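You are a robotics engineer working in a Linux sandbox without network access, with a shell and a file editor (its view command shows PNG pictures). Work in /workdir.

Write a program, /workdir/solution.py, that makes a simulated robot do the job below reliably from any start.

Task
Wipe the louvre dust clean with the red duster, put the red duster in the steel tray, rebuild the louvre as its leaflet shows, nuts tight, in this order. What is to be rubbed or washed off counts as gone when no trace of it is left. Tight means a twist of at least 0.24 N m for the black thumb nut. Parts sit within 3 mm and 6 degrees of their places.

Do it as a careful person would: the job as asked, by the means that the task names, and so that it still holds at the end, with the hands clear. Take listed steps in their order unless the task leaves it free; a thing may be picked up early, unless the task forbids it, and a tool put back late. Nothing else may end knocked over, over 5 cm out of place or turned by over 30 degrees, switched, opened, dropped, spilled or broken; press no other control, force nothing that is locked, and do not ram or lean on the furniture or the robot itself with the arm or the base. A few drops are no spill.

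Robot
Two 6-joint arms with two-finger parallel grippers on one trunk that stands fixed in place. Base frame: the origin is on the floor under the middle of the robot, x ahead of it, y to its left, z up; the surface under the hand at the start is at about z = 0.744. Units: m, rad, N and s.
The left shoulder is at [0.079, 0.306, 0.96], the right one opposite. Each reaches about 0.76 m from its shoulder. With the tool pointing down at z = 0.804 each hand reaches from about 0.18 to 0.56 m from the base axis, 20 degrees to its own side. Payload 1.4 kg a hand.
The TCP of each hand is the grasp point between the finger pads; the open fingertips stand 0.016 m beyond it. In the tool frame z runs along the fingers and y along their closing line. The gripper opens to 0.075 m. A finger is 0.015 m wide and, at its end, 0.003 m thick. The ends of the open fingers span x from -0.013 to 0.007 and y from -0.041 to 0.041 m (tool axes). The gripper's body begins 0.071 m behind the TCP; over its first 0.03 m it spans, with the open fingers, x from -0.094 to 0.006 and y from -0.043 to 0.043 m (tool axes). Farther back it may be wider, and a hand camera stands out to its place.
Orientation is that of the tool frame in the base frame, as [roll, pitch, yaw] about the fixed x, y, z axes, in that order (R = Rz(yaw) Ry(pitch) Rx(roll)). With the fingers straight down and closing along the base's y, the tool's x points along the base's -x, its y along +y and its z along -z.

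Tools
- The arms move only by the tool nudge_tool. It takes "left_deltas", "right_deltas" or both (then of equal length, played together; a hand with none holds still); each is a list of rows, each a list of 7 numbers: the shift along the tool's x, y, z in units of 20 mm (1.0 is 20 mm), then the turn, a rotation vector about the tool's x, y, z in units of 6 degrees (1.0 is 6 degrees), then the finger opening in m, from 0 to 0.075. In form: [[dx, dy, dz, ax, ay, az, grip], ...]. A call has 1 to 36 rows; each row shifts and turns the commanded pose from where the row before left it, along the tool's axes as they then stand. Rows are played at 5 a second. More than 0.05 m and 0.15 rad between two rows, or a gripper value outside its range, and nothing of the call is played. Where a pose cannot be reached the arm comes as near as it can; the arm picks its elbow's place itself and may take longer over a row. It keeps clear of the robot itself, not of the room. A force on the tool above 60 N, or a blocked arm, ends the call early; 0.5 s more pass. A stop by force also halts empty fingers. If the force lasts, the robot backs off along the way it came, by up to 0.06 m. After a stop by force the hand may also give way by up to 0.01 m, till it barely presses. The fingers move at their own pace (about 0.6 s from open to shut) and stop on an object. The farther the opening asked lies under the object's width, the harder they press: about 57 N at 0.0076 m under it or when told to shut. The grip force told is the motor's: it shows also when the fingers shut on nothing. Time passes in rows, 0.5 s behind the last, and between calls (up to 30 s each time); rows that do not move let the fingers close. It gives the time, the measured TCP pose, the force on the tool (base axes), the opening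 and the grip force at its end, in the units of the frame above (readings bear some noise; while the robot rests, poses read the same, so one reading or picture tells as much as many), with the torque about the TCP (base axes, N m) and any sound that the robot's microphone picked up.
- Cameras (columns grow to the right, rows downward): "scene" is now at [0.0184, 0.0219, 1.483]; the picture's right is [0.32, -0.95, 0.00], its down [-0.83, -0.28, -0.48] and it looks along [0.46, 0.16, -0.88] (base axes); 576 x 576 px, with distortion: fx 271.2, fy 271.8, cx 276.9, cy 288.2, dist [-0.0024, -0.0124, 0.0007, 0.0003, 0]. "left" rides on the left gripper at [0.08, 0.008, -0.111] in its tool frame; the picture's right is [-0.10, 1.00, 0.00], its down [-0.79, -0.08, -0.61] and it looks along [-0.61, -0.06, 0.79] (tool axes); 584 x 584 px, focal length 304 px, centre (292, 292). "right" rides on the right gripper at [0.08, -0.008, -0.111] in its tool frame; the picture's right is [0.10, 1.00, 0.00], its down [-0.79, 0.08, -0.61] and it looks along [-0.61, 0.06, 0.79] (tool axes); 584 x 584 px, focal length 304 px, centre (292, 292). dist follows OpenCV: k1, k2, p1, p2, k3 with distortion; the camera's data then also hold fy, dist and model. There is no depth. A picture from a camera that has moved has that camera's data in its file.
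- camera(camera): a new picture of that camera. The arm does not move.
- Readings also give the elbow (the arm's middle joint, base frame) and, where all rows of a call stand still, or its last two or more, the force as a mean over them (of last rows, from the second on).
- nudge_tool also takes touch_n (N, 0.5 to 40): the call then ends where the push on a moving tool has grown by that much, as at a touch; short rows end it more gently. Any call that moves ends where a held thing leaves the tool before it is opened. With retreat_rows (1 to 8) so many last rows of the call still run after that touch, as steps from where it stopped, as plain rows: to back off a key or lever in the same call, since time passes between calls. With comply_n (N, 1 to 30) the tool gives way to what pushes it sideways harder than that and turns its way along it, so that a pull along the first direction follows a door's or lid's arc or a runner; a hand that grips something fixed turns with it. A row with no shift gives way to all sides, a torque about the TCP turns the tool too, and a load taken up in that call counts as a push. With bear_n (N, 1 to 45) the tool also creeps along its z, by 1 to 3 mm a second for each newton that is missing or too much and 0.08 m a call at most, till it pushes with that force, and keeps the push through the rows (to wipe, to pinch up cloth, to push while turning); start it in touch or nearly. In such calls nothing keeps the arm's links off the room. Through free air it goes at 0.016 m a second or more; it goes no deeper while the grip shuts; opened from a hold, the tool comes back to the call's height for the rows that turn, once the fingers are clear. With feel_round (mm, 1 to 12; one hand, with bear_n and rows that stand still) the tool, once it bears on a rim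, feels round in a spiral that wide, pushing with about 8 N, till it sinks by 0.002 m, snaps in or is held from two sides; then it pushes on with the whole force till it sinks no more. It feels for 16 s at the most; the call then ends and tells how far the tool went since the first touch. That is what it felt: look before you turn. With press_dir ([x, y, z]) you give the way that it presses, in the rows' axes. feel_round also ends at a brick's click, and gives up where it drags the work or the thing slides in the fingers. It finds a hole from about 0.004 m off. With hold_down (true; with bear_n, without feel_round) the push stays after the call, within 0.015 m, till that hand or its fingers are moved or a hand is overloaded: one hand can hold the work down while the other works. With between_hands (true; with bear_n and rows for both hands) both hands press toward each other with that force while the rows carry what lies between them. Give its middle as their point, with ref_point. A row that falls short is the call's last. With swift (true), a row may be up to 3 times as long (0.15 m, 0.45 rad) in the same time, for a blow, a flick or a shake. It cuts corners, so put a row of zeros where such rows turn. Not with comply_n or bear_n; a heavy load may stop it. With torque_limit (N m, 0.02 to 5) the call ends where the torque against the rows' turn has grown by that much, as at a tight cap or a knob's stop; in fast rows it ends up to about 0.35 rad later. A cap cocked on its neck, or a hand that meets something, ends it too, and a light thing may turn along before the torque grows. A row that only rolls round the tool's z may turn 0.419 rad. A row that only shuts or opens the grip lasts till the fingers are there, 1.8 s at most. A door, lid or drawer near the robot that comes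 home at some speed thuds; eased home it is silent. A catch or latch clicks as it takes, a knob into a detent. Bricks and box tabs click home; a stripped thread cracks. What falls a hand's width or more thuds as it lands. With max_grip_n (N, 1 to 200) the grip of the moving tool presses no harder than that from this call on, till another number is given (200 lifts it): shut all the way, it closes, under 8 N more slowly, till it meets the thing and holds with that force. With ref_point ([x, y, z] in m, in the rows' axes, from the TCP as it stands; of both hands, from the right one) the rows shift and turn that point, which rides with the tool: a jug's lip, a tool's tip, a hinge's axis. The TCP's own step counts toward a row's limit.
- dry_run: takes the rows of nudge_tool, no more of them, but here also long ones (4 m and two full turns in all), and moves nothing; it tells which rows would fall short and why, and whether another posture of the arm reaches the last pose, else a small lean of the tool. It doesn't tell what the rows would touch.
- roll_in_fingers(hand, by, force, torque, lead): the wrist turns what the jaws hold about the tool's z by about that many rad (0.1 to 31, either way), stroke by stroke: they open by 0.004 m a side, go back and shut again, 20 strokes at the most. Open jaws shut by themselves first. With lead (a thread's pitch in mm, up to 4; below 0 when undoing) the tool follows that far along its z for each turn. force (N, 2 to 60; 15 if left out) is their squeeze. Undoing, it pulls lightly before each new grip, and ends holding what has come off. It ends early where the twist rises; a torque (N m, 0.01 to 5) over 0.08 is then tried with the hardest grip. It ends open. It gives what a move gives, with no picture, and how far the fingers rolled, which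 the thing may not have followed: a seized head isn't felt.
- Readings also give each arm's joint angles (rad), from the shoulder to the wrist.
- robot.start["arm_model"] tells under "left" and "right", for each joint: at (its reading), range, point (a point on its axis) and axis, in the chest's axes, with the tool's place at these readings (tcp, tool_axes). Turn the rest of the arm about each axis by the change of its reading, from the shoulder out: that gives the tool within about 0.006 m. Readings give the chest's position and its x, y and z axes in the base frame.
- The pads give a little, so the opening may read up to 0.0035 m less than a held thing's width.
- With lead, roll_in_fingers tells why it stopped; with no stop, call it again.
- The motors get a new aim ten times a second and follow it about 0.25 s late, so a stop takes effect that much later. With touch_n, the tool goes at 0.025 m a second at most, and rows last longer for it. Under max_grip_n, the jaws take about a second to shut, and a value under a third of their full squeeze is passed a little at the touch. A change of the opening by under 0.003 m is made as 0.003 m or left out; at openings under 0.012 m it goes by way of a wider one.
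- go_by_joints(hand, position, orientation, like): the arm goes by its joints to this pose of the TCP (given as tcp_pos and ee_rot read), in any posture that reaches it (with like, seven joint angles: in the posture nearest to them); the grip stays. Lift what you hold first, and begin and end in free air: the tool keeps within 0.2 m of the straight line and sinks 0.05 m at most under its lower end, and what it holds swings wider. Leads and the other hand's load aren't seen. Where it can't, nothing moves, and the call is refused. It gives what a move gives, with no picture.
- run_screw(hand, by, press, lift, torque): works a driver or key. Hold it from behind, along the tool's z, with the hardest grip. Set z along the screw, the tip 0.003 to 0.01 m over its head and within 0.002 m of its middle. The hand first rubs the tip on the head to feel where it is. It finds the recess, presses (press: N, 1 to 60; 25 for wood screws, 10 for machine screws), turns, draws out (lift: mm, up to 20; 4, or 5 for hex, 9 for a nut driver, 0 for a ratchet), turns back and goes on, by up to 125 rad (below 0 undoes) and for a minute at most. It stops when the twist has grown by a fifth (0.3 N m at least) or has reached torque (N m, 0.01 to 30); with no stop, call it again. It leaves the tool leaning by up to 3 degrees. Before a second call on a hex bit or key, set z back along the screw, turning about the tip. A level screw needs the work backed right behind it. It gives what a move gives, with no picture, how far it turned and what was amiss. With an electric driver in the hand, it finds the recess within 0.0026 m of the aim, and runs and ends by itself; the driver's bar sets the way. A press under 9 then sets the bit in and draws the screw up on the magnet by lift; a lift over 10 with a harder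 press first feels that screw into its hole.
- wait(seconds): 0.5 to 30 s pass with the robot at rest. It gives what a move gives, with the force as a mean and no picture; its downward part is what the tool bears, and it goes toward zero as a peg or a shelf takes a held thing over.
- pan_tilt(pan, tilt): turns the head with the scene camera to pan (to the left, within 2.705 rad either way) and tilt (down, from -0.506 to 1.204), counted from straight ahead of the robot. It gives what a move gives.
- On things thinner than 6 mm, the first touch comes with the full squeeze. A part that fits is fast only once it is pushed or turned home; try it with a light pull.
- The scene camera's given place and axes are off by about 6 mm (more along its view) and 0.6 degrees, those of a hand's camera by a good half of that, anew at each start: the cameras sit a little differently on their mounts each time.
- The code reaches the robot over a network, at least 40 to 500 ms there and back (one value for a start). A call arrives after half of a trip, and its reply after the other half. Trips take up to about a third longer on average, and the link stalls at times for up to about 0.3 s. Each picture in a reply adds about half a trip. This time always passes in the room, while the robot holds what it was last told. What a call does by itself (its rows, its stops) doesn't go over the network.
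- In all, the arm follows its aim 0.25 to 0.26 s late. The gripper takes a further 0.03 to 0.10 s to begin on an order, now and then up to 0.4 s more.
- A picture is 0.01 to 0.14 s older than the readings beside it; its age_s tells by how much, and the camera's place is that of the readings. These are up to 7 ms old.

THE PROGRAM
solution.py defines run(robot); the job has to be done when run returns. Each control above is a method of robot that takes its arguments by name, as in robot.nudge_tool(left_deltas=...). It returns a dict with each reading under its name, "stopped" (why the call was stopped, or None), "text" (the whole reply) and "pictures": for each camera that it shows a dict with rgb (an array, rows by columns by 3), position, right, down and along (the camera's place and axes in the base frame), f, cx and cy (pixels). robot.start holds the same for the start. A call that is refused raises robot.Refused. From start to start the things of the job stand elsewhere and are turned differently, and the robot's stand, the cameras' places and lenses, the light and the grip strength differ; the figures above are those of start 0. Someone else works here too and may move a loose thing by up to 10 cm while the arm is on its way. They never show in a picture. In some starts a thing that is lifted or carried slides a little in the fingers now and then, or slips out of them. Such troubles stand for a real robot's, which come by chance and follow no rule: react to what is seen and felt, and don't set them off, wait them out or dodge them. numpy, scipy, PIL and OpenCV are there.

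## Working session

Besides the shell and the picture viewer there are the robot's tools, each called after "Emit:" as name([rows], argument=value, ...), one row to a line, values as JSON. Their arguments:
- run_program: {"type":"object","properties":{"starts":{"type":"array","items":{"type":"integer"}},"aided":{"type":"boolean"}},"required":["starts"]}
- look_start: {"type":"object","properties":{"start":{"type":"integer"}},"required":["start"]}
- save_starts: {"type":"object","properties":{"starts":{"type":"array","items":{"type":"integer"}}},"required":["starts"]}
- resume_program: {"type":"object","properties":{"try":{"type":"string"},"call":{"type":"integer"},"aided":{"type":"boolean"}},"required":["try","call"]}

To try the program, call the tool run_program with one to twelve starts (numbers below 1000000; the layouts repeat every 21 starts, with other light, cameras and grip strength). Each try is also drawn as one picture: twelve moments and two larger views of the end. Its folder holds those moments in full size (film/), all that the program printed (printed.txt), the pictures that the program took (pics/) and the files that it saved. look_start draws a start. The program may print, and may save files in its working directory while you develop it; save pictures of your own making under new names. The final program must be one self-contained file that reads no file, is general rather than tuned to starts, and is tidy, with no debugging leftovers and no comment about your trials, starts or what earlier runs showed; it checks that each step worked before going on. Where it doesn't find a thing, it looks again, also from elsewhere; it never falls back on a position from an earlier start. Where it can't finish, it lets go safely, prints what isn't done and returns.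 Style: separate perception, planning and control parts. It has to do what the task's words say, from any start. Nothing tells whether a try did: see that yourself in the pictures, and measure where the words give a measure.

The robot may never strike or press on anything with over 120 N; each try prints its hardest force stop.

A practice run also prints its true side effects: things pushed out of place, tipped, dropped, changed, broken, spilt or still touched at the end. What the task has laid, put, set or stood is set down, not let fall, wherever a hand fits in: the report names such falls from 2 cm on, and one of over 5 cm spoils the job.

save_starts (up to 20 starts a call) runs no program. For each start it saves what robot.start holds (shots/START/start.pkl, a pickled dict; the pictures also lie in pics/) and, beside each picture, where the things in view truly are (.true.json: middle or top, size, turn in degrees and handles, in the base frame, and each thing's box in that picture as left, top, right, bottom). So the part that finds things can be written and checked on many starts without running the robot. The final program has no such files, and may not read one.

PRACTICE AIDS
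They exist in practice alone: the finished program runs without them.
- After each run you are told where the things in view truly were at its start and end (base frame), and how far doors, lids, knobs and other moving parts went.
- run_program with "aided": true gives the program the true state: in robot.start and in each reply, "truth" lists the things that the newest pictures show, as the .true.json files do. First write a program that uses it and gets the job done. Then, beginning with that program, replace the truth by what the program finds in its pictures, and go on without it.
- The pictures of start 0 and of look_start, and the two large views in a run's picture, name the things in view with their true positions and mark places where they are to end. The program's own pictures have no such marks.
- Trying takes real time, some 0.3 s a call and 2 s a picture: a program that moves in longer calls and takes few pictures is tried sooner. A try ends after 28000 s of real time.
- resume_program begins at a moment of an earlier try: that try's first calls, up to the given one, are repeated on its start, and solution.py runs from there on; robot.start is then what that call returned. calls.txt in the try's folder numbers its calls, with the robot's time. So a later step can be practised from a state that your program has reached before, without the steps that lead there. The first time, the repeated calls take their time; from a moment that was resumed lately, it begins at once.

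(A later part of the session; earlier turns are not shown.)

```bash
cd /workdir
python - <<'EOF'
import pickle
for r in ('020_start2','020_start4','020_start13'):
    d=pickle.load(open(f'/workdir/runs/{r}/data.pkl','rb'))
    for t in [t for t in d['truth'] if (t.get('tilt') or 0)>25 and 'duster' not in t['name']][:2]: print({k:v for k,v in t.items()})
EOF
cat > dev/x2.py <<'EOF'
import random
_DROPS=[]
def _drop(j,part,goal,right=False):
    f,c=j.fitter,j.workplace
    if f.holding: f.put_aside()
    if right: f.take(sorted(j.room.all_of(VANE),key=lambda t:t.place[1,3])[:1],[goal])
    else: j.fetch(part,goal)
    arm=f.grasp.arm;tool=raised(f.grasp.goal@inv(f.in_hand),0.058)
    rows=c.way_to(arm,arm.calibration.joints(tool),apply(f.in_hand,part.skin()-f.SAG*UP));m=min(_R.choice([0,1,2,3,4,5,6,7,8]),len(rows)-2)
    arm.play(rows[:m+2],[0]*m+[part.size[1]+0.008]*2,may_stop=True)
    lost=arm.tool@f.in_hand;j.room.things.remove(j.room.held);f.grasp=j.room.held=None
    arm.play([arm.aimed_joints]*3);n0=_N[0];truths=[]
    base=flat_pose(lost[0,3],lost[1,3],-0.02,yaw_of(lost))
    for side in (0,1,-1):
        pts=apply(base,np.stack(grid(np.linspace(-1,1,5)*(part.size[0]/2+0.02),side*0.07+span(0.05,0.05),[0]),-1))
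        try: c.look(arm,pts,nearest=0.22);truths+=j.robot.last.get('truth',[])
        except Trouble: pass
    for a in c.arms: c.park(a)
    c.scene_picture();truths+=j.robot.last.get('truth',[])
    _DROPS.append(dict(part=part.name,lost=lost,n0=n0,n1=_N[0],truth=truths,m=m));_pk.dump(_DROPS,open('drops.pkl','wb'))
Job.drop=_drop
def STEPS(s):
    global _R
    _R=random.Random(_os.urandom(4));k=_R.choice([0,1,2,3,4,5,6])
    return s[:1]+s[3:4+k]+[('drop vane','drop',VANE,s[4+k][3]),('drop bar','drop',BAR,s[13][3]),('drop strip','drop',STRIP,s[15][3]),('drop vane2','drop',VANE,s[12][3],True)]
EOF
python dev/build.py log.py job.py x2.py "GOON=1"
```

```text
{'name': 'tie bar', 'centre': [0.647, 0.163, 0.748], 'size': [0.28, 0.01, 0.016], 'yaw': -83.0, 'tilt': 90, 'foot_top_z': [0.743, 0.753]}
```

Emit:
run_program(starts=[63,64,65,67,68,69,70,72,74,78,79,80], aided=true)

```text
start 63: the program ran to its end; ended at 399 s after 267 calls; force stops 0; side effects: none; picture: runs/026_start63/film.png
truly, at the start (base frame, m): red duster middle [0.542, -0.106, 0.755], its own corners [[0.494, 0.003, 0.748], [0.482, -0.106, 0.744], [0.627, -0.159, 0.745], [0.552, -0.115, 0.749]], 45% lying open; louvre dust middle [0.522, 0.227, 0.78], turned -97.0 degrees; steel tray top [0.347, -0.193, 0.748], turned -98.0 degrees; washed vane middle [0.419, 0.567, 0.765], turned -102.0 degrees; washed vane middle [0.413, 0.541, 0.765], turned -102.0 degrees; washed vane middle [0.408, 0.516, 0.765], turned -102.0 degrees; washed vane middle [0.403, 0.49, 0.765], turned -102.0 degrees; washed vane middle [0.397, 0.465, 0.765], turned -102.0 degrees; washed vane middle [0.319, 0.019, 0.765], turned -104.0 degrees; washed vane middle [0.313, -0.006, 0.765],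 turned -104.0 degrees; washed vane middle [0.307, -0.032, 0.765], turned -104.0 degrees; washed vane middle [0.3, -0.057, 0.765], turned -104.0 degrees; tie bar middle [0.592, 0.211, 0.752], turned -95.0 degrees; trim strip middle [0.558, 0.708, 0.759], turned 4.0 degrees; trim strip middle [0.562, 0.649, 0.759], turned 4.0 degrees; black thumb nut middle [0.422, 0.317, 0.75], turned 9.0 degrees
truly, at the end (base frame, m): red duster middle [0.542, -0.106, 0.755], its own corners [[0.494, 0.003, 0.748], [0.482, -0.106, 0.744], [0.627, -0.159, 0.745], [0.552, -0.115, 0.749]], 45% lying open; louvre dust middle [0.522, 0.227, 0.78], turned -97.0 degrees; steel tray top [0.347, -0.193, 0.748], turned -98.0 degrees; washed vane middle [0.404, 0.354, 0.767], turned -97.0 degrees; washed vane middle [0.401, 0.326, 0.767], turned -97.0 degrees; washed vane middle [0.398, 0.298, 0.767], turned -97.0 degrees; washed vane middle [0.394, 0.271, 0.767], turned -97.0 degrees; washed vane middle [0.391, 0.242, 0.767], turned -97.0 degrees; washed vane middle [0.387, 0.215, 0.767], turned -97.0 degrees; washed vane middle [0.368, 0.161, 0.765], turned -7.0 degrees; washed vane middle [0.307, -0.03, 0.765], turned -104.0 degrees; washed vane middle [0.302, -0.053, 0.764], turned -104.0 degrees; tie bar middle [0.593, 0.208, 0.749], turned -95.0 degrees; trim strip middle [0.558, 0.708, 0.759], turned 4.0 degrees; trim strip middle [0.575, 0.551, 0.747], turned -17.0 degrees; black thumb nut middle [0.562, 0.521, 0.75], turned 24.0 degrees

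start 64: the program ran to its end; ended at 487 s after 292 calls; force stops 0; side effects: none; picture: runs/026_start64/film.png
truly, at the start (base frame, m): red duster middle [0.685, 0.098, 0.742], its own corners [[0.643, 0.043, 0.739], [0.676, 0.103, 0.766], [0.673, 0.021, 0.742], [0.683, 0.042, 0.735]], 32% lying open; louvre dust middle [0.542, 0.354, 0.768], turned -79.0 degrees; steel tray top [0.553, -0.125, 0.735], turned -79.0 degrees; washed vane middle [0.331, 0.639, 0.752], turned -81.0 degrees; washed vane middle [0.335, 0.613, 0.752], turned -81.0 degrees; washed vane middle [0.339, 0.588, 0.752], turned -81.0 degrees; washed vane middle [0.343, 0.562, 0.752], turned -81.0 degrees; washed vane middle [0.348, 0.536, 0.752], turned -81.0 degrees; washed vane middle [0.422, 0.084, 0.752], turned -78.0 degrees; washed vane middle [0.427, 0.059, 0.752], turned -78.0 degrees; washed vane middle [0.433, 0.034, 0.752], turned -78.0 degrees; washed vane middle [0.438, 0.008, 0.752], turned -78.0 degrees; tie bar middle [0.609, 0.365, 0.739], turned -82.0 degrees; trim strip middle [0.464, 0.775, 0.746], turned 28.0 degrees; black thumb nut middle [0.4, 0.3, 0.738], turned -63.0 degrees; black thumb nut middle [0.413, 0.377, 0.738], turned 164.0 degrees
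truly, at the end (base frame, m): red duster middle [0.685, 0.098, 0.742], its own corners [[0.643, 0.043, 0.739], [0.676, 0.103, 0.766], [0.673, 0.021, 0.742], [0.683, 0.042, 0.735]], 32% lying open; louvre dust middle [0.542, 0.354, 0.768], turned -79.0 degrees; steel tray top [0.553, -0.125, 0.735], turned -79.0 degrees; washed vane middle [0.39, 0.438, 0.754], turned -79.0 degrees; washed vane middle [0.396, 0.411, 0.754], turned -79.0 degrees; washed vane middle [0.402, 0.384, 0.754], turned -79.0 degrees; washed vane middle [0.407, 0.355, 0.754], turned -79.0 degrees; washed vane middle [0.412, 0.328, 0.754], turned -79.0 degrees; washed vane middle [0.417, 0.301, 0.754], turned -79.0 degrees; washed vane middle [0.43, 0.219, 0.767], turned 11.0 degrees; washed vane middle [0.432, 0.035, 0.752], turned -78.0 degrees; washed vane middle [0.452, 0.134, 0.735], turned -77.0 degrees; tie bar middle [0.631, 0.36, 0.736], turned -86.0 degrees; trim strip middle [0.435, 0.828, 0.746], turned 28.0 degrees; trim strip middle [0.494, 0.706, 0.734], turned 11.0 degrees; black thumb nut middle [0.41, -0.077, 0.738], turned -108.0 degrees

start 65: the program ran to its end; ended at 208 s after 116 calls; force stops 0; side effects: none; picture: runs/026_start65/film.png
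truly, at the start (base frame, m): red duster middle [0.462, -0.153, 0.757], its own corners [[0.42, -0.145, 0.744], [0.385, -0.18, 0.746], [0.424, -0.19, 0.744], [0.46, -0.218, 0.746]], 24% lying open; louvre dust middle [0.52, 0.177, 0.78], turned -101.0 degrees; steel tray top [0.315, -0.273, 0.747], turned -117.0 degrees; washed vane middle [0.473, 0.514, 0.764], turned -103.0 degrees; washed vane middle [0.467, 0.489, 0.764], turned -103.0 degrees; washed vane middle [0.461, 0.463, 0.764], turned -103.0 degrees; washed vane middle [0.455, 0.438, 0.764], turned -103.0 degrees; washed vane middle [0.449, 0.413, 0.764], turned -103.0 degrees; washed vane middle [0.309, -0.025, 0.764], turned -97.0 degrees; washed vane middle [0.305, -0.051, 0.764], turned -97.0 degrees; washed vane middle [0.302, -0.077, 0.764], turned -97.0 degrees; washed vane middle [0.299, -0.102, 0.764], turned -97.0 degrees; tie bar middle [0.605, 0.143, 0.751], turned -75.0 degrees; trim strip middle [0.52, 0.625, 0.758], turned -11.0 degrees; trim strip middle [0.509, 0.566, 0.758], turned -11.0 degrees; black thumb nut middle [0.594, 0.676, 0.75], turned 3.0 degrees
truly, at the end (base frame, m): red duster middle [0.462, -0.153, 0.757], its own corners [[0.42, -0.145, 0.744], [0.385, -0.18, 0.746], [0.424, -0.19, 0.744], [0.46, -0.218, 0.746]], 24% lying open; louvre dust middle [0.52, 0.177, 0.78], turned -101.0 degrees; steel tray top [0.315, -0.273, 0.747], turned -117.0 degrees; washed vane middle [0.435, 0.428, 0.763], turned 100.0 degrees; washed vane middle [0.411, 0.312, 0.766], turned -101.0 degrees; washed vane middle [0.461, 0.462, 0.764], turned -104.0 degrees; washed vane middle [0.455, 0.439, 0.763], turned -104.0 degrees; washed vane middle [0.448, 0.409, 0.763], turned -104.0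 degrees; washed vane middle [0.309, -0.025, 0.764], turned -97.0 degrees; washed vane middle [0.305, -0.05, 0.764], turned -97.0 degrees; washed vane middle [0.302, -0.076, 0.764], turned -97.0 degrees; washed vane middle [0.358, 0.009, 0.747], turned 82.0 degrees; tie bar middle [0.58, 0.148, 0.748], turned -88.0 degrees; trim strip middle [0.539, 0.563, 0.764], turned -23.0 degrees; trim strip middle [0.509, 0.567, 0.758], turned -11.0 degrees; black thumb nut middle [0.594, 0.676, 0.75], turned 3.0 degrees

start 67: the program ran to its end; ended at 300 s after 146 calls; force stops 0; side effects: none; picture: runs/026_start67/film.png
truly, at the start (base frame, m): red duster middle [0.557, -0.414, 0.752], its own corners [[0.574, -0.343, 0.751], [0.588, -0.407, 0.742], [0.666, -0.46, 0.744], [0.535, -0.357, 0.752]], 34% lying open; louvre dust middle [0.581, -0.15, 0.778], turned -101.0 degrees; steel tray top [0.362, -0.579, 0.745], turned -88.0 degrees; washed vane middle [0.489, 0.201, 0.762], turned -101.0 degrees; washed vane middle [0.484, 0.176, 0.762], turned -101.0 degrees; washed vane middle [0.479, 0.15, 0.762], turned -101.0 degrees; washed vane middle [0.474, 0.125, 0.762], turned -101.0 degrees; washed vane middle [0.469, 0.099, 0.762], turned -101.0 degrees; washed vane middle [0.361, -0.34, 0.762], turned -107.0 degrees; washed vane middle [0.354, -0.365, 0.762], turned -107.0 degrees; washed vane middle [0.346, -0.39, 0.762], turned -107.0 degrees; washed vane middle [0.339, -0.415, 0.762], turned -107.0 degrees; tie bar middle [0.644, -0.225, 0.749], turned -87.0 degrees; trim strip middle [0.61, 0.288, 0.756], turned -11.0 degrees; trim strip middle [0.598, 0.229, 0.756], turned -11.0 degrees; black thumb nut middle [0.379, 0.069,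 0.748], turned 94.0 degrees
truly, at the end (base frame, m): red duster middle [0.557, -0.414, 0.752], its own corners [[0.574, -0.343, 0.751], [0.588, -0.407, 0.742], [0.666, -0.46, 0.744], [0.535, -0.357, 0.752]], 34% lying open; louvre dust middle [0.581, -0.15, 0.778], turned -101.0 degrees; steel tray top [0.362, -0.579, 0.745], turned -88.0 degrees; washed vane middle [0.472, -0.014, 0.764], turned -101.0 degrees; washed vane middle [0.49, 0.165, 0.772], turned -100.0 degrees; washed vane middle [0.479, 0.15, 0.761], turned -101.0 degrees; washed vane middle [0.474, 0.12, 0.761], turned -101.0 degrees; washed vane middle [0.469, 0.095, 0.761], turned -101.0 degrees; washed vane middle [0.362, -0.338, 0.761], turned -107.0 degrees; washed vane middle [0.353, -0.367, 0.761], turned -107.0 degrees; washed vane middle [0.347, -0.39, 0.762], turned -107.0 degrees; washed vane middle [0.333, -0.345, 0.761], turned -124.0 degrees; tie bar middle [0.67, -0.201, 0.746], turned -95.0 degrees; trim strip middle [0.438, -0.116, 0.78], turned -99.0 degrees; trim strip middle [0.598, 0.229, 0.756], turned -11.0 degrees; black thumb nut middle [0.379, 0.069, 0.748], turned 94.0 degrees

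start 68: the program ran to its end; ended at 248 s after 129 calls; force stops 0; side effects: none; picture: runs/026_start68/film.png
truly, at the start (base frame, m): red duster middle [0.548, 0.13, 0.76], its own corners [[0.467, 0.152, 0.758], [0.519, 0.087, 0.748], [0.565, 0.037, 0.758], [0.633, 0.162, 0.751]], 43% lying open; louvre dust middle [0.443, 0.412, 0.784], turned -76.0 degrees; steel tray top [0.415, -0.033, 0.751], turned -86.0 degrees; washed vane middle [0.236, 0.689, 0.768], turned -77.0 degrees; washed vane middle [0.242, 0.663, 0.768], turned -77.0 degrees; washed vane middle [0.248, 0.638, 0.768], turned -77.0 degrees; washed vane middle [0.253, 0.613, 0.768], turned -77.0 degrees; washed vane middle [0.259, 0.587, 0.768], turned -77.0 degrees; washed vane middle [0.363, 0.174, 0.768], turned -68.0 degrees; washed vane middle [0.372, 0.15, 0.768], turned -68.0 degrees; washed vane middle [0.382, 0.126, 0.768], turned -68.0 degrees; washed vane middle [0.392, 0.102, 0.768], turned -68.0 degrees; tie bar middle [0.581, 0.385, 0.755], turned -78.0 degrees; trim strip middle [0.246, 0.857, 0.762], turned 0.0 degrees; trim strip middle [0.246, 0.797, 0.762], turned 0.0 degrees; black thumb nut middle [0.406, 0.701, 0.753], turned -48.0 degrees
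truly, at the end (base frame, m): red duster middle [0.548, 0.13, 0.76], its own corners [[0.467, 0.154, 0.758], [0.519, 0.087, 0.748], [0.565, 0.037, 0.758], [0.633, 0.162, 0.751]], 43% lying open; louvre dust middle [0.443, 0.412, 0.784], turned -76.0 degrees; steel tray top [0.415, -0.033, 0.751], turned -86.0 degrees; washed vane middle [0.253, 0.65, 0.767], turned 127.0 degrees; washed vane middle [0.242, 0.663, 0.767], turned -77.0 degrees; washed vane middle [0.249, 0.633, 0.767], turned -77.0 degrees; washed vane middle [0.254, 0.611, 0.768], turned -78.0 degrees; washed vane middle [0.259, 0.585, 0.768], turned -78.0 degrees; washed vane middle [0.363, 0.174, 0.768], turned -68.0 degrees; washed vane middle [0.371, 0.152, 0.767], turned -68.0 degrees; washed vane middle [0.383, 0.124, 0.767], turned -68.0 degrees; washed vane middle [0.398, 0.146, 0.767], turned 81.0 degrees; tie bar middle [0.605, 0.389, 0.752], turned -76.0 degrees; trim strip middle [0.246, 0.857, 0.762], turned 0.0 degrees; trim strip middle [0.254, 0.759, 0.75], turned 0.0 degrees; black thumb nut middle [0.406, 0.701, 0.753], turned -48.0 degrees

start 69: the program ran to its end; ended at 375 s after 221 calls; force stops 0; side effects: none; picture: runs/026_start69/film.png
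truly, at the start (base frame, m): red duster middle [0.533, -0.454, 0.756], its own corners [[0.594, -0.426, 0.737], [0.458, -0.475, 0.737], [0.512, -0.526, 0.738], [0.527, -0.385, 0.74]], 28% lying open; louvre dust middle [0.54, -0.12, 0.773], turned -97.0 degrees; steel tray top [0.346, -0.575, 0.74], turned -109.0 degrees; washed vane middle [0.419, 0.227, 0.757], turned -93.0 degrees; washed vane middle [0.418, 0.201, 0.757], turned -93.0 degrees; washed vane middle [0.417, 0.175, 0.757], turned -93.0 degrees; washed vane middle [0.415, 0.149, 0.757], turned -93.0 degrees; washed vane middle [0.414, 0.123, 0.757], turned -93.0 degrees; washed vane middle [0.337, -0.334, 0.757], turned -94.0 degrees; washed vane middle [0.336, -0.36, 0.757], turned -94.0 degrees; washed vane middle [0.334, -0.386, 0.757], turned -94.0 degrees; washed vane middle [0.332, -0.412, 0.757], turned -94.0 degrees; tie bar middle [0.598, -0.135, 0.744], turned -103.0 degrees; trim strip middle [0.6, 0.343, 0.751], turned -6.0 degrees; trim strip middle [0.593, 0.283, 0.751], turned -6.0 degrees; black thumb nut middle [0.388, -0.04, 0.743], turned 30.0 degrees
truly, at the end (base frame, m):

start 70: the program ran to its end; ended at 488 s after 246 calls; force stops 0; side effects: none; picture: runs/026_start70/film.png
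truly, at the start (base frame, m): red duster middle [0.56, -0.194, 0.756], its own corners [[0.51, -0.157, 0.739], [0.542, -0.217, 0.738], [0.604, -0.255, 0.738], [0.603, -0.162, 0.745]], 30% lying open; louvre dust middle [0.465, 0.074, 0.774], turned -77.0 degrees; washed vane middle [0.221, 0.337, 0.758], turned -74.0 degrees; washed vane middle [0.228, 0.312, 0.758], turned -74.0 degrees; washed vane middle [0.235, 0.287, 0.758], turned -74.0 degrees; washed vane middle [0.242, 0.262, 0.758], turned -74.0 degrees; washed vane middle [0.25, 0.237, 0.758], turned -74.0 degrees; washed vane middle [0.377, -0.178, 0.758], turned -64.0 degrees; washed vane middle [0.388, -0.202, 0.758], turned -64.0 degrees; washed vane middle [0.399, -0.225, 0.758], turned -64.0 degrees; washed vane middle [0.411, -0.248, 0.758], turned -64.0 degrees; tie bar middle [0.577, 0.134, 0.745], turned 96.0 degrees; trim strip middle [0.286, 0.515, 0.752], turned 11.0 degrees; trim strip middle [0.298, 0.456, 0.752], turned 11.0 degrees; black thumb nut middle [0.405, 0.39, 0.744], turned 20.0 degrees; black thumb nut middle [0.333, 0.045, 0.744], turned -98.0 degrees
truly, at the end (base frame, m): red duster middle [0.56, -0.194, 0.756], its own corners [[0.51, -0.157, 0.739], [0.542, -0.217, 0.738], [0.604, -0.255, 0.738], [0.603, -0.162, 0.745]], 30% lying open; louvre dust middle [0.465, 0.074, 0.774], turned -77.0 degrees; steel tray top [0.492, -0.428, 0.741], turned -88.0 degrees; washed vane middle [0.22, 0.337, 0.758], turned -73.0 degrees; washed vane middle [0.227, 0.312, 0.758], turned -73.0 degrees; washed vane middle [0.309, 0.152, 0.76], turned -76.0 degrees; washed vane middle [0.316, 0.125, 0.76], turned -76.0 degrees; washed vane middle [0.324, 0.098, 0.76], turned -76.0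 degrees; washed vane middle [0.33, 0.071, 0.76], turned -76.0 degrees; washed vane middle [0.373, -0.153, 0.752], turned -154.0 degrees; washed vane middle [0.399, -0.225, 0.758], turned -64.0 degrees; washed vane middle [0.388, -0.199, 0.761], turned -80.0 degrees; tie bar middle [0.528, 0.125, 0.745], turned 96.0 degrees; trim strip middle [0.361, 0.464, 0.758], turned -6.0 degrees; trim strip middle [0.298, 0.456, 0.752], turned 11.0 degrees; black thumb nut middle [0.405, 0.39, 0.744], turned 20.0 degrees

start 72: the program ran to its end; ended at 295 s after 160 calls; force stops 0; side effects: none; picture: runs/026_start72/film.png
truly, at the start (base frame, m): red duster middle [0.606, 0.012, 0.757], its own corners [[0.584, 0.103, 0.739], [0.574, -0.017, 0.739], [0.664, -0.044, 0.74], [0.635, 0.027, 0.739]], 31% lying open; louvre dust middle [0.462, 0.335, 0.775], turned -84.0 degrees; steel tray top [0.361, -0.128, 0.742], turned -76.0 degrees; washed vane middle [0.257, 0.634, 0.759], turned -94.0 degrees; washed vane middle [0.255, 0.608, 0.759], turned -94.0 degrees; washed vane middle [0.253, 0.582, 0.759], turned -94.0 degrees; washed vane middle [0.251, 0.556, 0.759], turned -94.0 degrees; washed vane middle [0.249, 0.53, 0.759], turned -94.0 degrees; washed vane middle [0.317, 0.079, 0.759], turned -86.0 degrees; washed vane middle [0.319, 0.053, 0.759], turned -86.0 degrees; washed vane middle [0.321, 0.027, 0.759], turned -86.0 degrees; washed vane middle [0.323, 0.001, 0.759], turned -86.0 degrees; tie bar middle [0.563, 0.328, 0.746], turned -102.0 degrees; trim strip middle [0.361, 0.817, 0.753], turned -3.0 degrees; trim strip middle [0.358, 0.757, 0.753], turned -3.0 degrees; black thumb nut middle [0.359, 0.221, 0.745], turned 28.0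 degrees
truly, at the end (base frame, m): red duster middle [0.606, 0.012, 0.757], its own corners [[0.584, 0.103, 0.739], [0.574, -0.017, 0.739], [0.664, -0.044, 0.74], [0.635, 0.027, 0.739]], 31% lying open; louvre dust middle [0.462, 0.335, 0.775], turned -84.0 degrees; steel tray top [0.361, -0.128, 0.742], turned -76.0 degrees; washed vane middle [0.317, 0.432, 0.761], turned -84.0 degrees; washed vane middle [0.32, 0.404, 0.761], turned -84.0 degrees; washed vane middle [0.272, 0.561, 0.758], turned -142.0 degrees; washed vane middle [0.25, 0.546, 0.759], turned -95.0 degrees; washed vane middle [0.248, 0.52, 0.758], turned -95.0 degrees; washed vane middle [0.317, 0.079, 0.759], turned -86.0 degrees; washed vane middle [0.319, 0.053, 0.759], turned -86.0 degrees; washed vane middle [0.321, 0.027, 0.759], turned -86.0 degrees; washed vane middle [0.324, -0.004, 0.764], turned -87.0 degrees; tie bar middle [0.451, 0.33, 0.779], turned -97.0 degrees; trim strip middle [0.361, 0.817, 0.753], turned -3.0 degrees; trim strip middle [0.43, 0.651, 0.752], turned 19.0 degrees; black thumb nut middle [0.449, 0.095, 0.745], turned -47.0 degrees

start 74: the program ran to its end; ended at 370 s after 245 calls; force stops 0; side effects: none; picture: runs/026_start74/film.png
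truly, at the start (base frame, m): red duster middle [0.577, -0.028, 0.764], its own corners [[0.589, 0.031, 0.754], [0.53, 0.031, 0.746], [0.564, -0.08, 0.747], [0.64, 0.017, 0.749]], 27% lying open; louvre dust middle [0.521, 0.237, 0.782], turned -95.0 degrees; steel tray top [0.318, -0.22, 0.749], turned -91.0 degrees; washed vane middle [0.406, 0.577, 0.766], turned -93.0 degrees; washed vane middle [0.405, 0.551, 0.766], turned -93.0 degrees; washed vane middle [0.404, 0.525, 0.766], turned -93.0 degrees; washed vane middle [0.402, 0.499, 0.766], turned -93.0 degrees; washed vane middle [0.401, 0.473, 0.766], turned -93.0 degrees; washed vane middle [0.322, 0.018, 0.766], turned -93.0 degrees; washed vane middle [0.321, -0.008, 0.766], turned -93.0 degrees; washed vane middle [0.32, -0.034, 0.766], turned -93.0 degrees; washed vane middle [0.318, -0.059, 0.766], turned -93.0 degrees; tie bar middle [0.656, 0.35, 0.753], turned 81.0 degrees; trim strip middle [0.474, 0.682, 0.76], turned -5.0 degrees; trim strip middle [0.469, 0.622, 0.76], turned -5.0 degrees; black thumb nut middle [0.379, 0.261, 0.752], turned 121.0 degrees
truly, at the end (base frame, m): red duster middle [0.577, -0.028, 0.764], its own corners [[0.589, 0.031, 0.754], [0.53, 0.031, 0.746], [0.564, -0.08, 0.747], [0.64, 0.017, 0.749]], 27% lying open; louvre dust middle [0.521, 0.237, 0.782], turned -95.0 degrees; steel tray top [0.318, -0.22, 0.749], turned -91.0 degrees; washed vane middle [0.394, 0.331, 0.768], turned -95.0 degrees; washed vane middle [0.397, 0.359, 0.768], turned -95.0 degrees; washed vane middle [0.393, 0.304, 0.768], turned -95.0 degrees; washed vane middle [0.391, 0.276, 0.768], turned -95.0 degrees; washed vane middle [0.388, 0.248, 0.768], turned -95.0 degrees; washed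 vane middle [0.381, 0.198, 0.781], turned -99.0 degrees; washed vane middle [0.321, -0.007, 0.766], turned -93.0 degrees; washed vane middle [0.32, -0.033, 0.766], turned -93.0 degrees; washed vane middle [0.359, 0.057, 0.75], turned -93.0 degrees; tie bar middle [0.629, 0.339, 0.753], turned 60.0 degrees; trim strip middle [0.505, 0.619, 0.766], turned -18.0 degrees; trim strip middle [0.469, 0.622, 0.76], turned -5.0 degrees; black thumb nut middle [0.469, 0.003, 0.752], turned 91.0 degrees

start 78: the program ran to its end; ended at 276 s after 145 calls; force stops 0; side effects: none; picture: runs/026_start78/film.png
truly, at the start (base frame, m): red duster middle [0.576, -0.249, 0.751], its own corners [[0.498, -0.22, 0.75], [0.544, -0.289, 0.739], [0.586, -0.342, 0.749], [0.663, -0.223, 0.743]], 43% lying open; louvre dust middle [0.493, 0.041, 0.775], turned -81.0 degrees; steel tray top [0.495, -0.445, 0.742], turned -98.0 degrees; washed vane middle [0.289, 0.339, 0.759], turned -83.0 degrees; washed vane middle [0.292, 0.313, 0.759], turned -83.0 degrees; washed vane middle [0.295, 0.287, 0.759], turned -83.0 degrees; washed vane middle [0.299, 0.261, 0.759], turned -83.0 degrees; washed vane middle [0.302, 0.235, 0.759], turned -83.0 degrees; washed vane middle [0.372, -0.216, 0.759], turned -87.0 degrees; washed vane middle [0.373, -0.242, 0.759], turned -87.0 degrees; washed vane middle [0.375, -0.267, 0.759], turned -87.0 degrees; washed vane middle [0.376, -0.293, 0.759], turned -87.0 degrees; tie bar middle [0.602, 0.007, 0.746], turned -87.0 degrees; trim strip middle [0.339, 0.461, 0.753], turned 9.0 degrees; trim strip middle [0.349, 0.402, 0.753], turned 9.0 degrees; black thumb nut middle [0.446, 0.553, 0.745], turned 157.0 degrees
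truly, at the end (base frame, m): red duster middle [0.576, -0.249, 0.751], its own corners [[0.498, -0.22, 0.75], [0.544, -0.289, 0.739], [0.586, -0.342, 0.749], [0.663, -0.223, 0.743]], 43% lying open; louvre dust middle [0.493, 0.041, 0.775], turned -81.0 degrees; steel tray top [0.495, -0.445, 0.742], turned -98.0 degrees; washed vane middle [0.344, 0.13, 0.761], turned -81.0 degrees; washed vane middle [0.34, 0.207, 0.742], turned -86.0 degrees; washed vane middle [0.295, 0.287, 0.759], turned -83.0 degrees; washed vane middle [0.299, 0.261, 0.759], turned -83.0 degrees; washed vane middle [0.302, 0.235, 0.759], turned -83.0 degrees; washed vane middle [0.372, -0.213, 0.758], turned -87.0 degrees; washed vane middle [0.374, -0.244, 0.758], turned -87.0 degrees; washed vane middle [0.375, -0.267, 0.759], turned -87.0 degrees; washed vane middle [0.37, -0.229, 0.758], turned -79.0 degrees; tie bar middle [0.616, 0.01, 0.743], turned -83.0 degrees; trim strip middle [0.339, 0.461, 0.753], turned 9.0 degrees; trim strip middle [0.402, 0.366, 0.747], turned -15.0 degrees; black thumb nut middle [0.446, 0.553, 0.745], turned 157.0 degrees

start 79: the program ran to its end; ended at 429 s after 268 calls; force stops 0; side effects: none; picture: runs/026_start79/film.png
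truly, at the start (base frame, m): red duster middle [0.573, -0.163, 0.747], its own corners [[0.571, -0.092, 0.749], [0.545, -0.074, 0.739], [0.567, -0.151, 0.734], [0.64, -0.246, 0.734]], 33% lying open; louvre dust middle [0.51, 0.211, 0.77], turned -93.0 degrees; steel tray top [0.421, -0.268, 0.737], turned -85.0 degrees; washed vane middle [0.402, 0.545, 0.754], turned -89.0 degrees; washed vane middle [0.403, 0.519, 0.754], turned -89.0 degrees; washed vane middle [0.403, 0.493, 0.754], turned -89.0 degrees; washed vane middle [0.404, 0.467, 0.754], turned -89.0 degrees; washed vane middle [0.405, 0.441, 0.754], turned -89.0 degrees; washed vane middle [0.339, -0.008, 0.754], turned -92.0 degrees; washed vane middle [0.337, -0.034, 0.754], turned -92.0 degrees; washed vane middle [0.336, -0.06, 0.754], turned -92.0 degrees; washed vane middle [0.335, -0.086, 0.754], turned -92.0 degrees; tie bar middle [0.629, 0.16, 0.741], turned 86.0 degrees; trim strip middle [0.446, 0.694, 0.748], turned 5.0 degrees; trim strip middle [0.451, 0.634, 0.748], turned 5.0 degrees; black thumb nut middle [0.632, 0.388, 0.74], turned 86.0 degrees
truly, at the end (base frame, m): red duster middle [0.573, -0.163, 0.747], its own corners [[0.571, -0.092, 0.749], [0.545, -0.074, 0.739], [0.567, -0.151, 0.734], [0.64, -0.246, 0.734]], 33% lying open; louvre dust middle [0.51, 0.211, 0.77], turned -93.0 degrees; steel tray top [0.421, -0.268, 0.737], turned -85.0 degrees; washed vane middle [0.384, 0.331, 0.758], turned -93.0 degrees; washed vane middle [0.382, 0.304, 0.756], turned -93.0 degrees; washed vane middle [0.381, 0.275, 0.756], turned -94.0 degrees; washed vane middle [0.38, 0.247, 0.756], turned -94.0 degrees; washed vane middle [0.397, 0.43, 0.76], turned -84.0 degrees;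 washed vane middle [0.339, -0.007, 0.754], turned -92.0 degrees; washed vane middle [0.337, -0.033, 0.754], turned -92.0 degrees; washed vane middle [0.336, -0.059, 0.754], turned -92.0 degrees; washed vane middle [0.368, 0.113, 0.769], turned -3.0 degrees; tie bar middle [0.594, 0.173, 0.738], turned 83.0 degrees; trim strip middle [0.446, 0.694, 0.748], turned 5.0 degrees; trim strip middle [0.464, 0.579, 0.736], turned 0.0 degrees; black thumb nut middle [0.632, 0.388, 0.74], turned 86.0 degrees

start 80: the program ran to its end; ended at 310 s after 182 calls; force stops 0; side effects: none; picture: runs/026_start80/film.png
truly, at the start (base frame, m): red duster middle [0.592, -0.354, 0.757], its own corners [[0.519, -0.312, 0.756], [0.553, -0.388, 0.745], [0.583, -0.448, 0.755], [0.682, -0.345, 0.749]], 43% lying open; louvre dust middle [0.563, -0.055, 0.781], turned -91.0 degrees; steel tray top [0.464, -0.513, 0.748], turned -127.0 degrees; washed vane middle [0.426, 0.269, 0.765], turned -102.0 degrees; washed vane middle [0.42, 0.243, 0.765], turned -102.0 degrees; washed vane middle [0.415, 0.218, 0.765], turned -102.0 degrees; washed vane middle [0.41, 0.192, 0.765], turned -102.0 degrees; washed vane middle [0.404, 0.167, 0.765], turned -102.0 degrees; washed vane middle [0.418, -0.277, 0.765], turned -84.0 degrees; washed vane middle [0.42, -0.303, 0.765], turned -84.0 degrees; washed vane middle [0.423, -0.329, 0.765], turned -84.0 degrees; washed vane middle [0.426, -0.355, 0.765], turned -84.0 degrees; tie bar middle [0.615, -0.13, 0.752], turned -91.0 degrees; trim strip middle [0.474, 0.405, 0.759], turned -1.0 degrees; trim strip middle [0.474, 0.345, 0.759], turned -1.0 degrees; black thumb nut middle [0.417, 0.015, 0.751], turned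 46.0 degrees
truly, at the end (base frame, m): red duster middle [0.592, -0.354, 0.757], its own corners [[0.519, -0.312, 0.756], [0.553, -0.388, 0.745], [0.583, -0.448, 0.755], [0.682, -0.345, 0.749]], 43% lying open; louvre dust middle [0.563, -0.055, 0.781], turned -91.0 degrees; steel tray top [0.464, -0.513, 0.748], turned -127.0 degrees; washed vane middle [0.432, 0.06, 0.767], turned -91.0 degrees; washed vane middle [0.433, 0.032, 0.767], turned -91.0 degrees; washed vane middle [0.425, 0.129, 0.751], turned -169.0 degrees; washed vane middle [0.409, 0.192, 0.765], turned -102.0 degrees; washed vane middle [0.404, 0.167, 0.765], turned -102.0 degrees; washed vane middle [0.418, -0.277, 0.765], turned -85.0 degrees; washed vane middle [0.42, -0.303, 0.765], turned -85.0 degrees; washed vane middle [0.423, -0.328, 0.765], turned -85.0 degrees; washed vane middle [0.423, -0.344, 0.775], turned -85.0 degrees; tie bar middle [0.627, -0.128, 0.749], turned -92.0 degrees; trim strip middle [0.474, 0.405, 0.759], turned 0.0 degrees; trim strip middle [0.466, 0.347, 0.759], turned -2.0 degrees; black thumb nut middle [0.34, -0.587, 0.751], turned -42.0 degrees
```

```bash
cd /workdir && ls runs | tail -30 && ls keep | head -80 && du -sh runs keep && df -h /workdir | tail -1 && wc src/* && ls dev
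```

```text
023_start43
023_start44
023_start45
023_start50
023_start51
023_start52
023_start53
023_start56
023_start57
023_start60
023_start61
024_start12
024_start13
024_start33
024_start34
024_start55
025_start13
025_start34
026_start63
026_start64
026_start65
026_start67
026_start68
026_start69
026_start70
026_start72
026_start74
026_start78
026_start79
026_start80
017_start0
017_start13
019_start0
019_start13
019_start4
019_start9
020_start1
020_start10
020_start12
020_start13
020_start2
020_start3
020_start4
020_start5
020_start6
020_start7
020_start8
020_start9
022_start14
022_start15
022_start16
022_start17
022_start18
022_start24
022_start25
022_start26
022_start27
022_start28
022_start30
022_start31
023_start42
023_start43
023_start44
023_start45
023_start50
023_start51
023_start52
023_start53
023_start56
023_start57
023_start60
023_start61
3.2G	runs
2.4G	keep
/dev/vda        252G  9.2G   73G  12% /
   174    873   6744 src/10_geometry.py
   216   1394  10463 src/20_shapes.py
   316   1926  16744 src/30_pictures.py
    92    517   4727 src/40_calibration.py
   275   1785  14602 src/50_finding.py
   125    863   7075 src/60_room.py
   250   1828  14595 src/65_grasps.py
   179    980   9466 src/70_arm.py
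   168    806   8365 src/80_cell.py
   440   2404  23515 src/85_handling.py
   163    767   7804 src/90_job.py
  2398  14143 124100 total
ba0.pkl
ba0.py
ba1.pkl
ba1.py
base0.py
build.py
compat.py
dv.py
e1.py
e2.py
e3.py
e4.py
e5.py
e6.py
e7.py
e8.py
ed.py
fing.py
fing2.py
job.py
kfit.py
kfit2.py
kin.py
lib.py
log.py
m1.py
m2.py
m3.py
m4.py
mont.py
rect.py
snaps.py
sp.py
t1.py
t10.py
t11.py
t12.py
t13.py
t14.py
t15.py
t16.py
t17.py
t18.py
t19.py
t2.py
t20.py
t21.py
t22.py
t23.py
t24.py
t25.py
t26.py
t3.py
t4.py
t5.py
t6.py
t7.py
t8.py
t9.py
tr.py
why.py
wire.py
x1.py
x2.py
```

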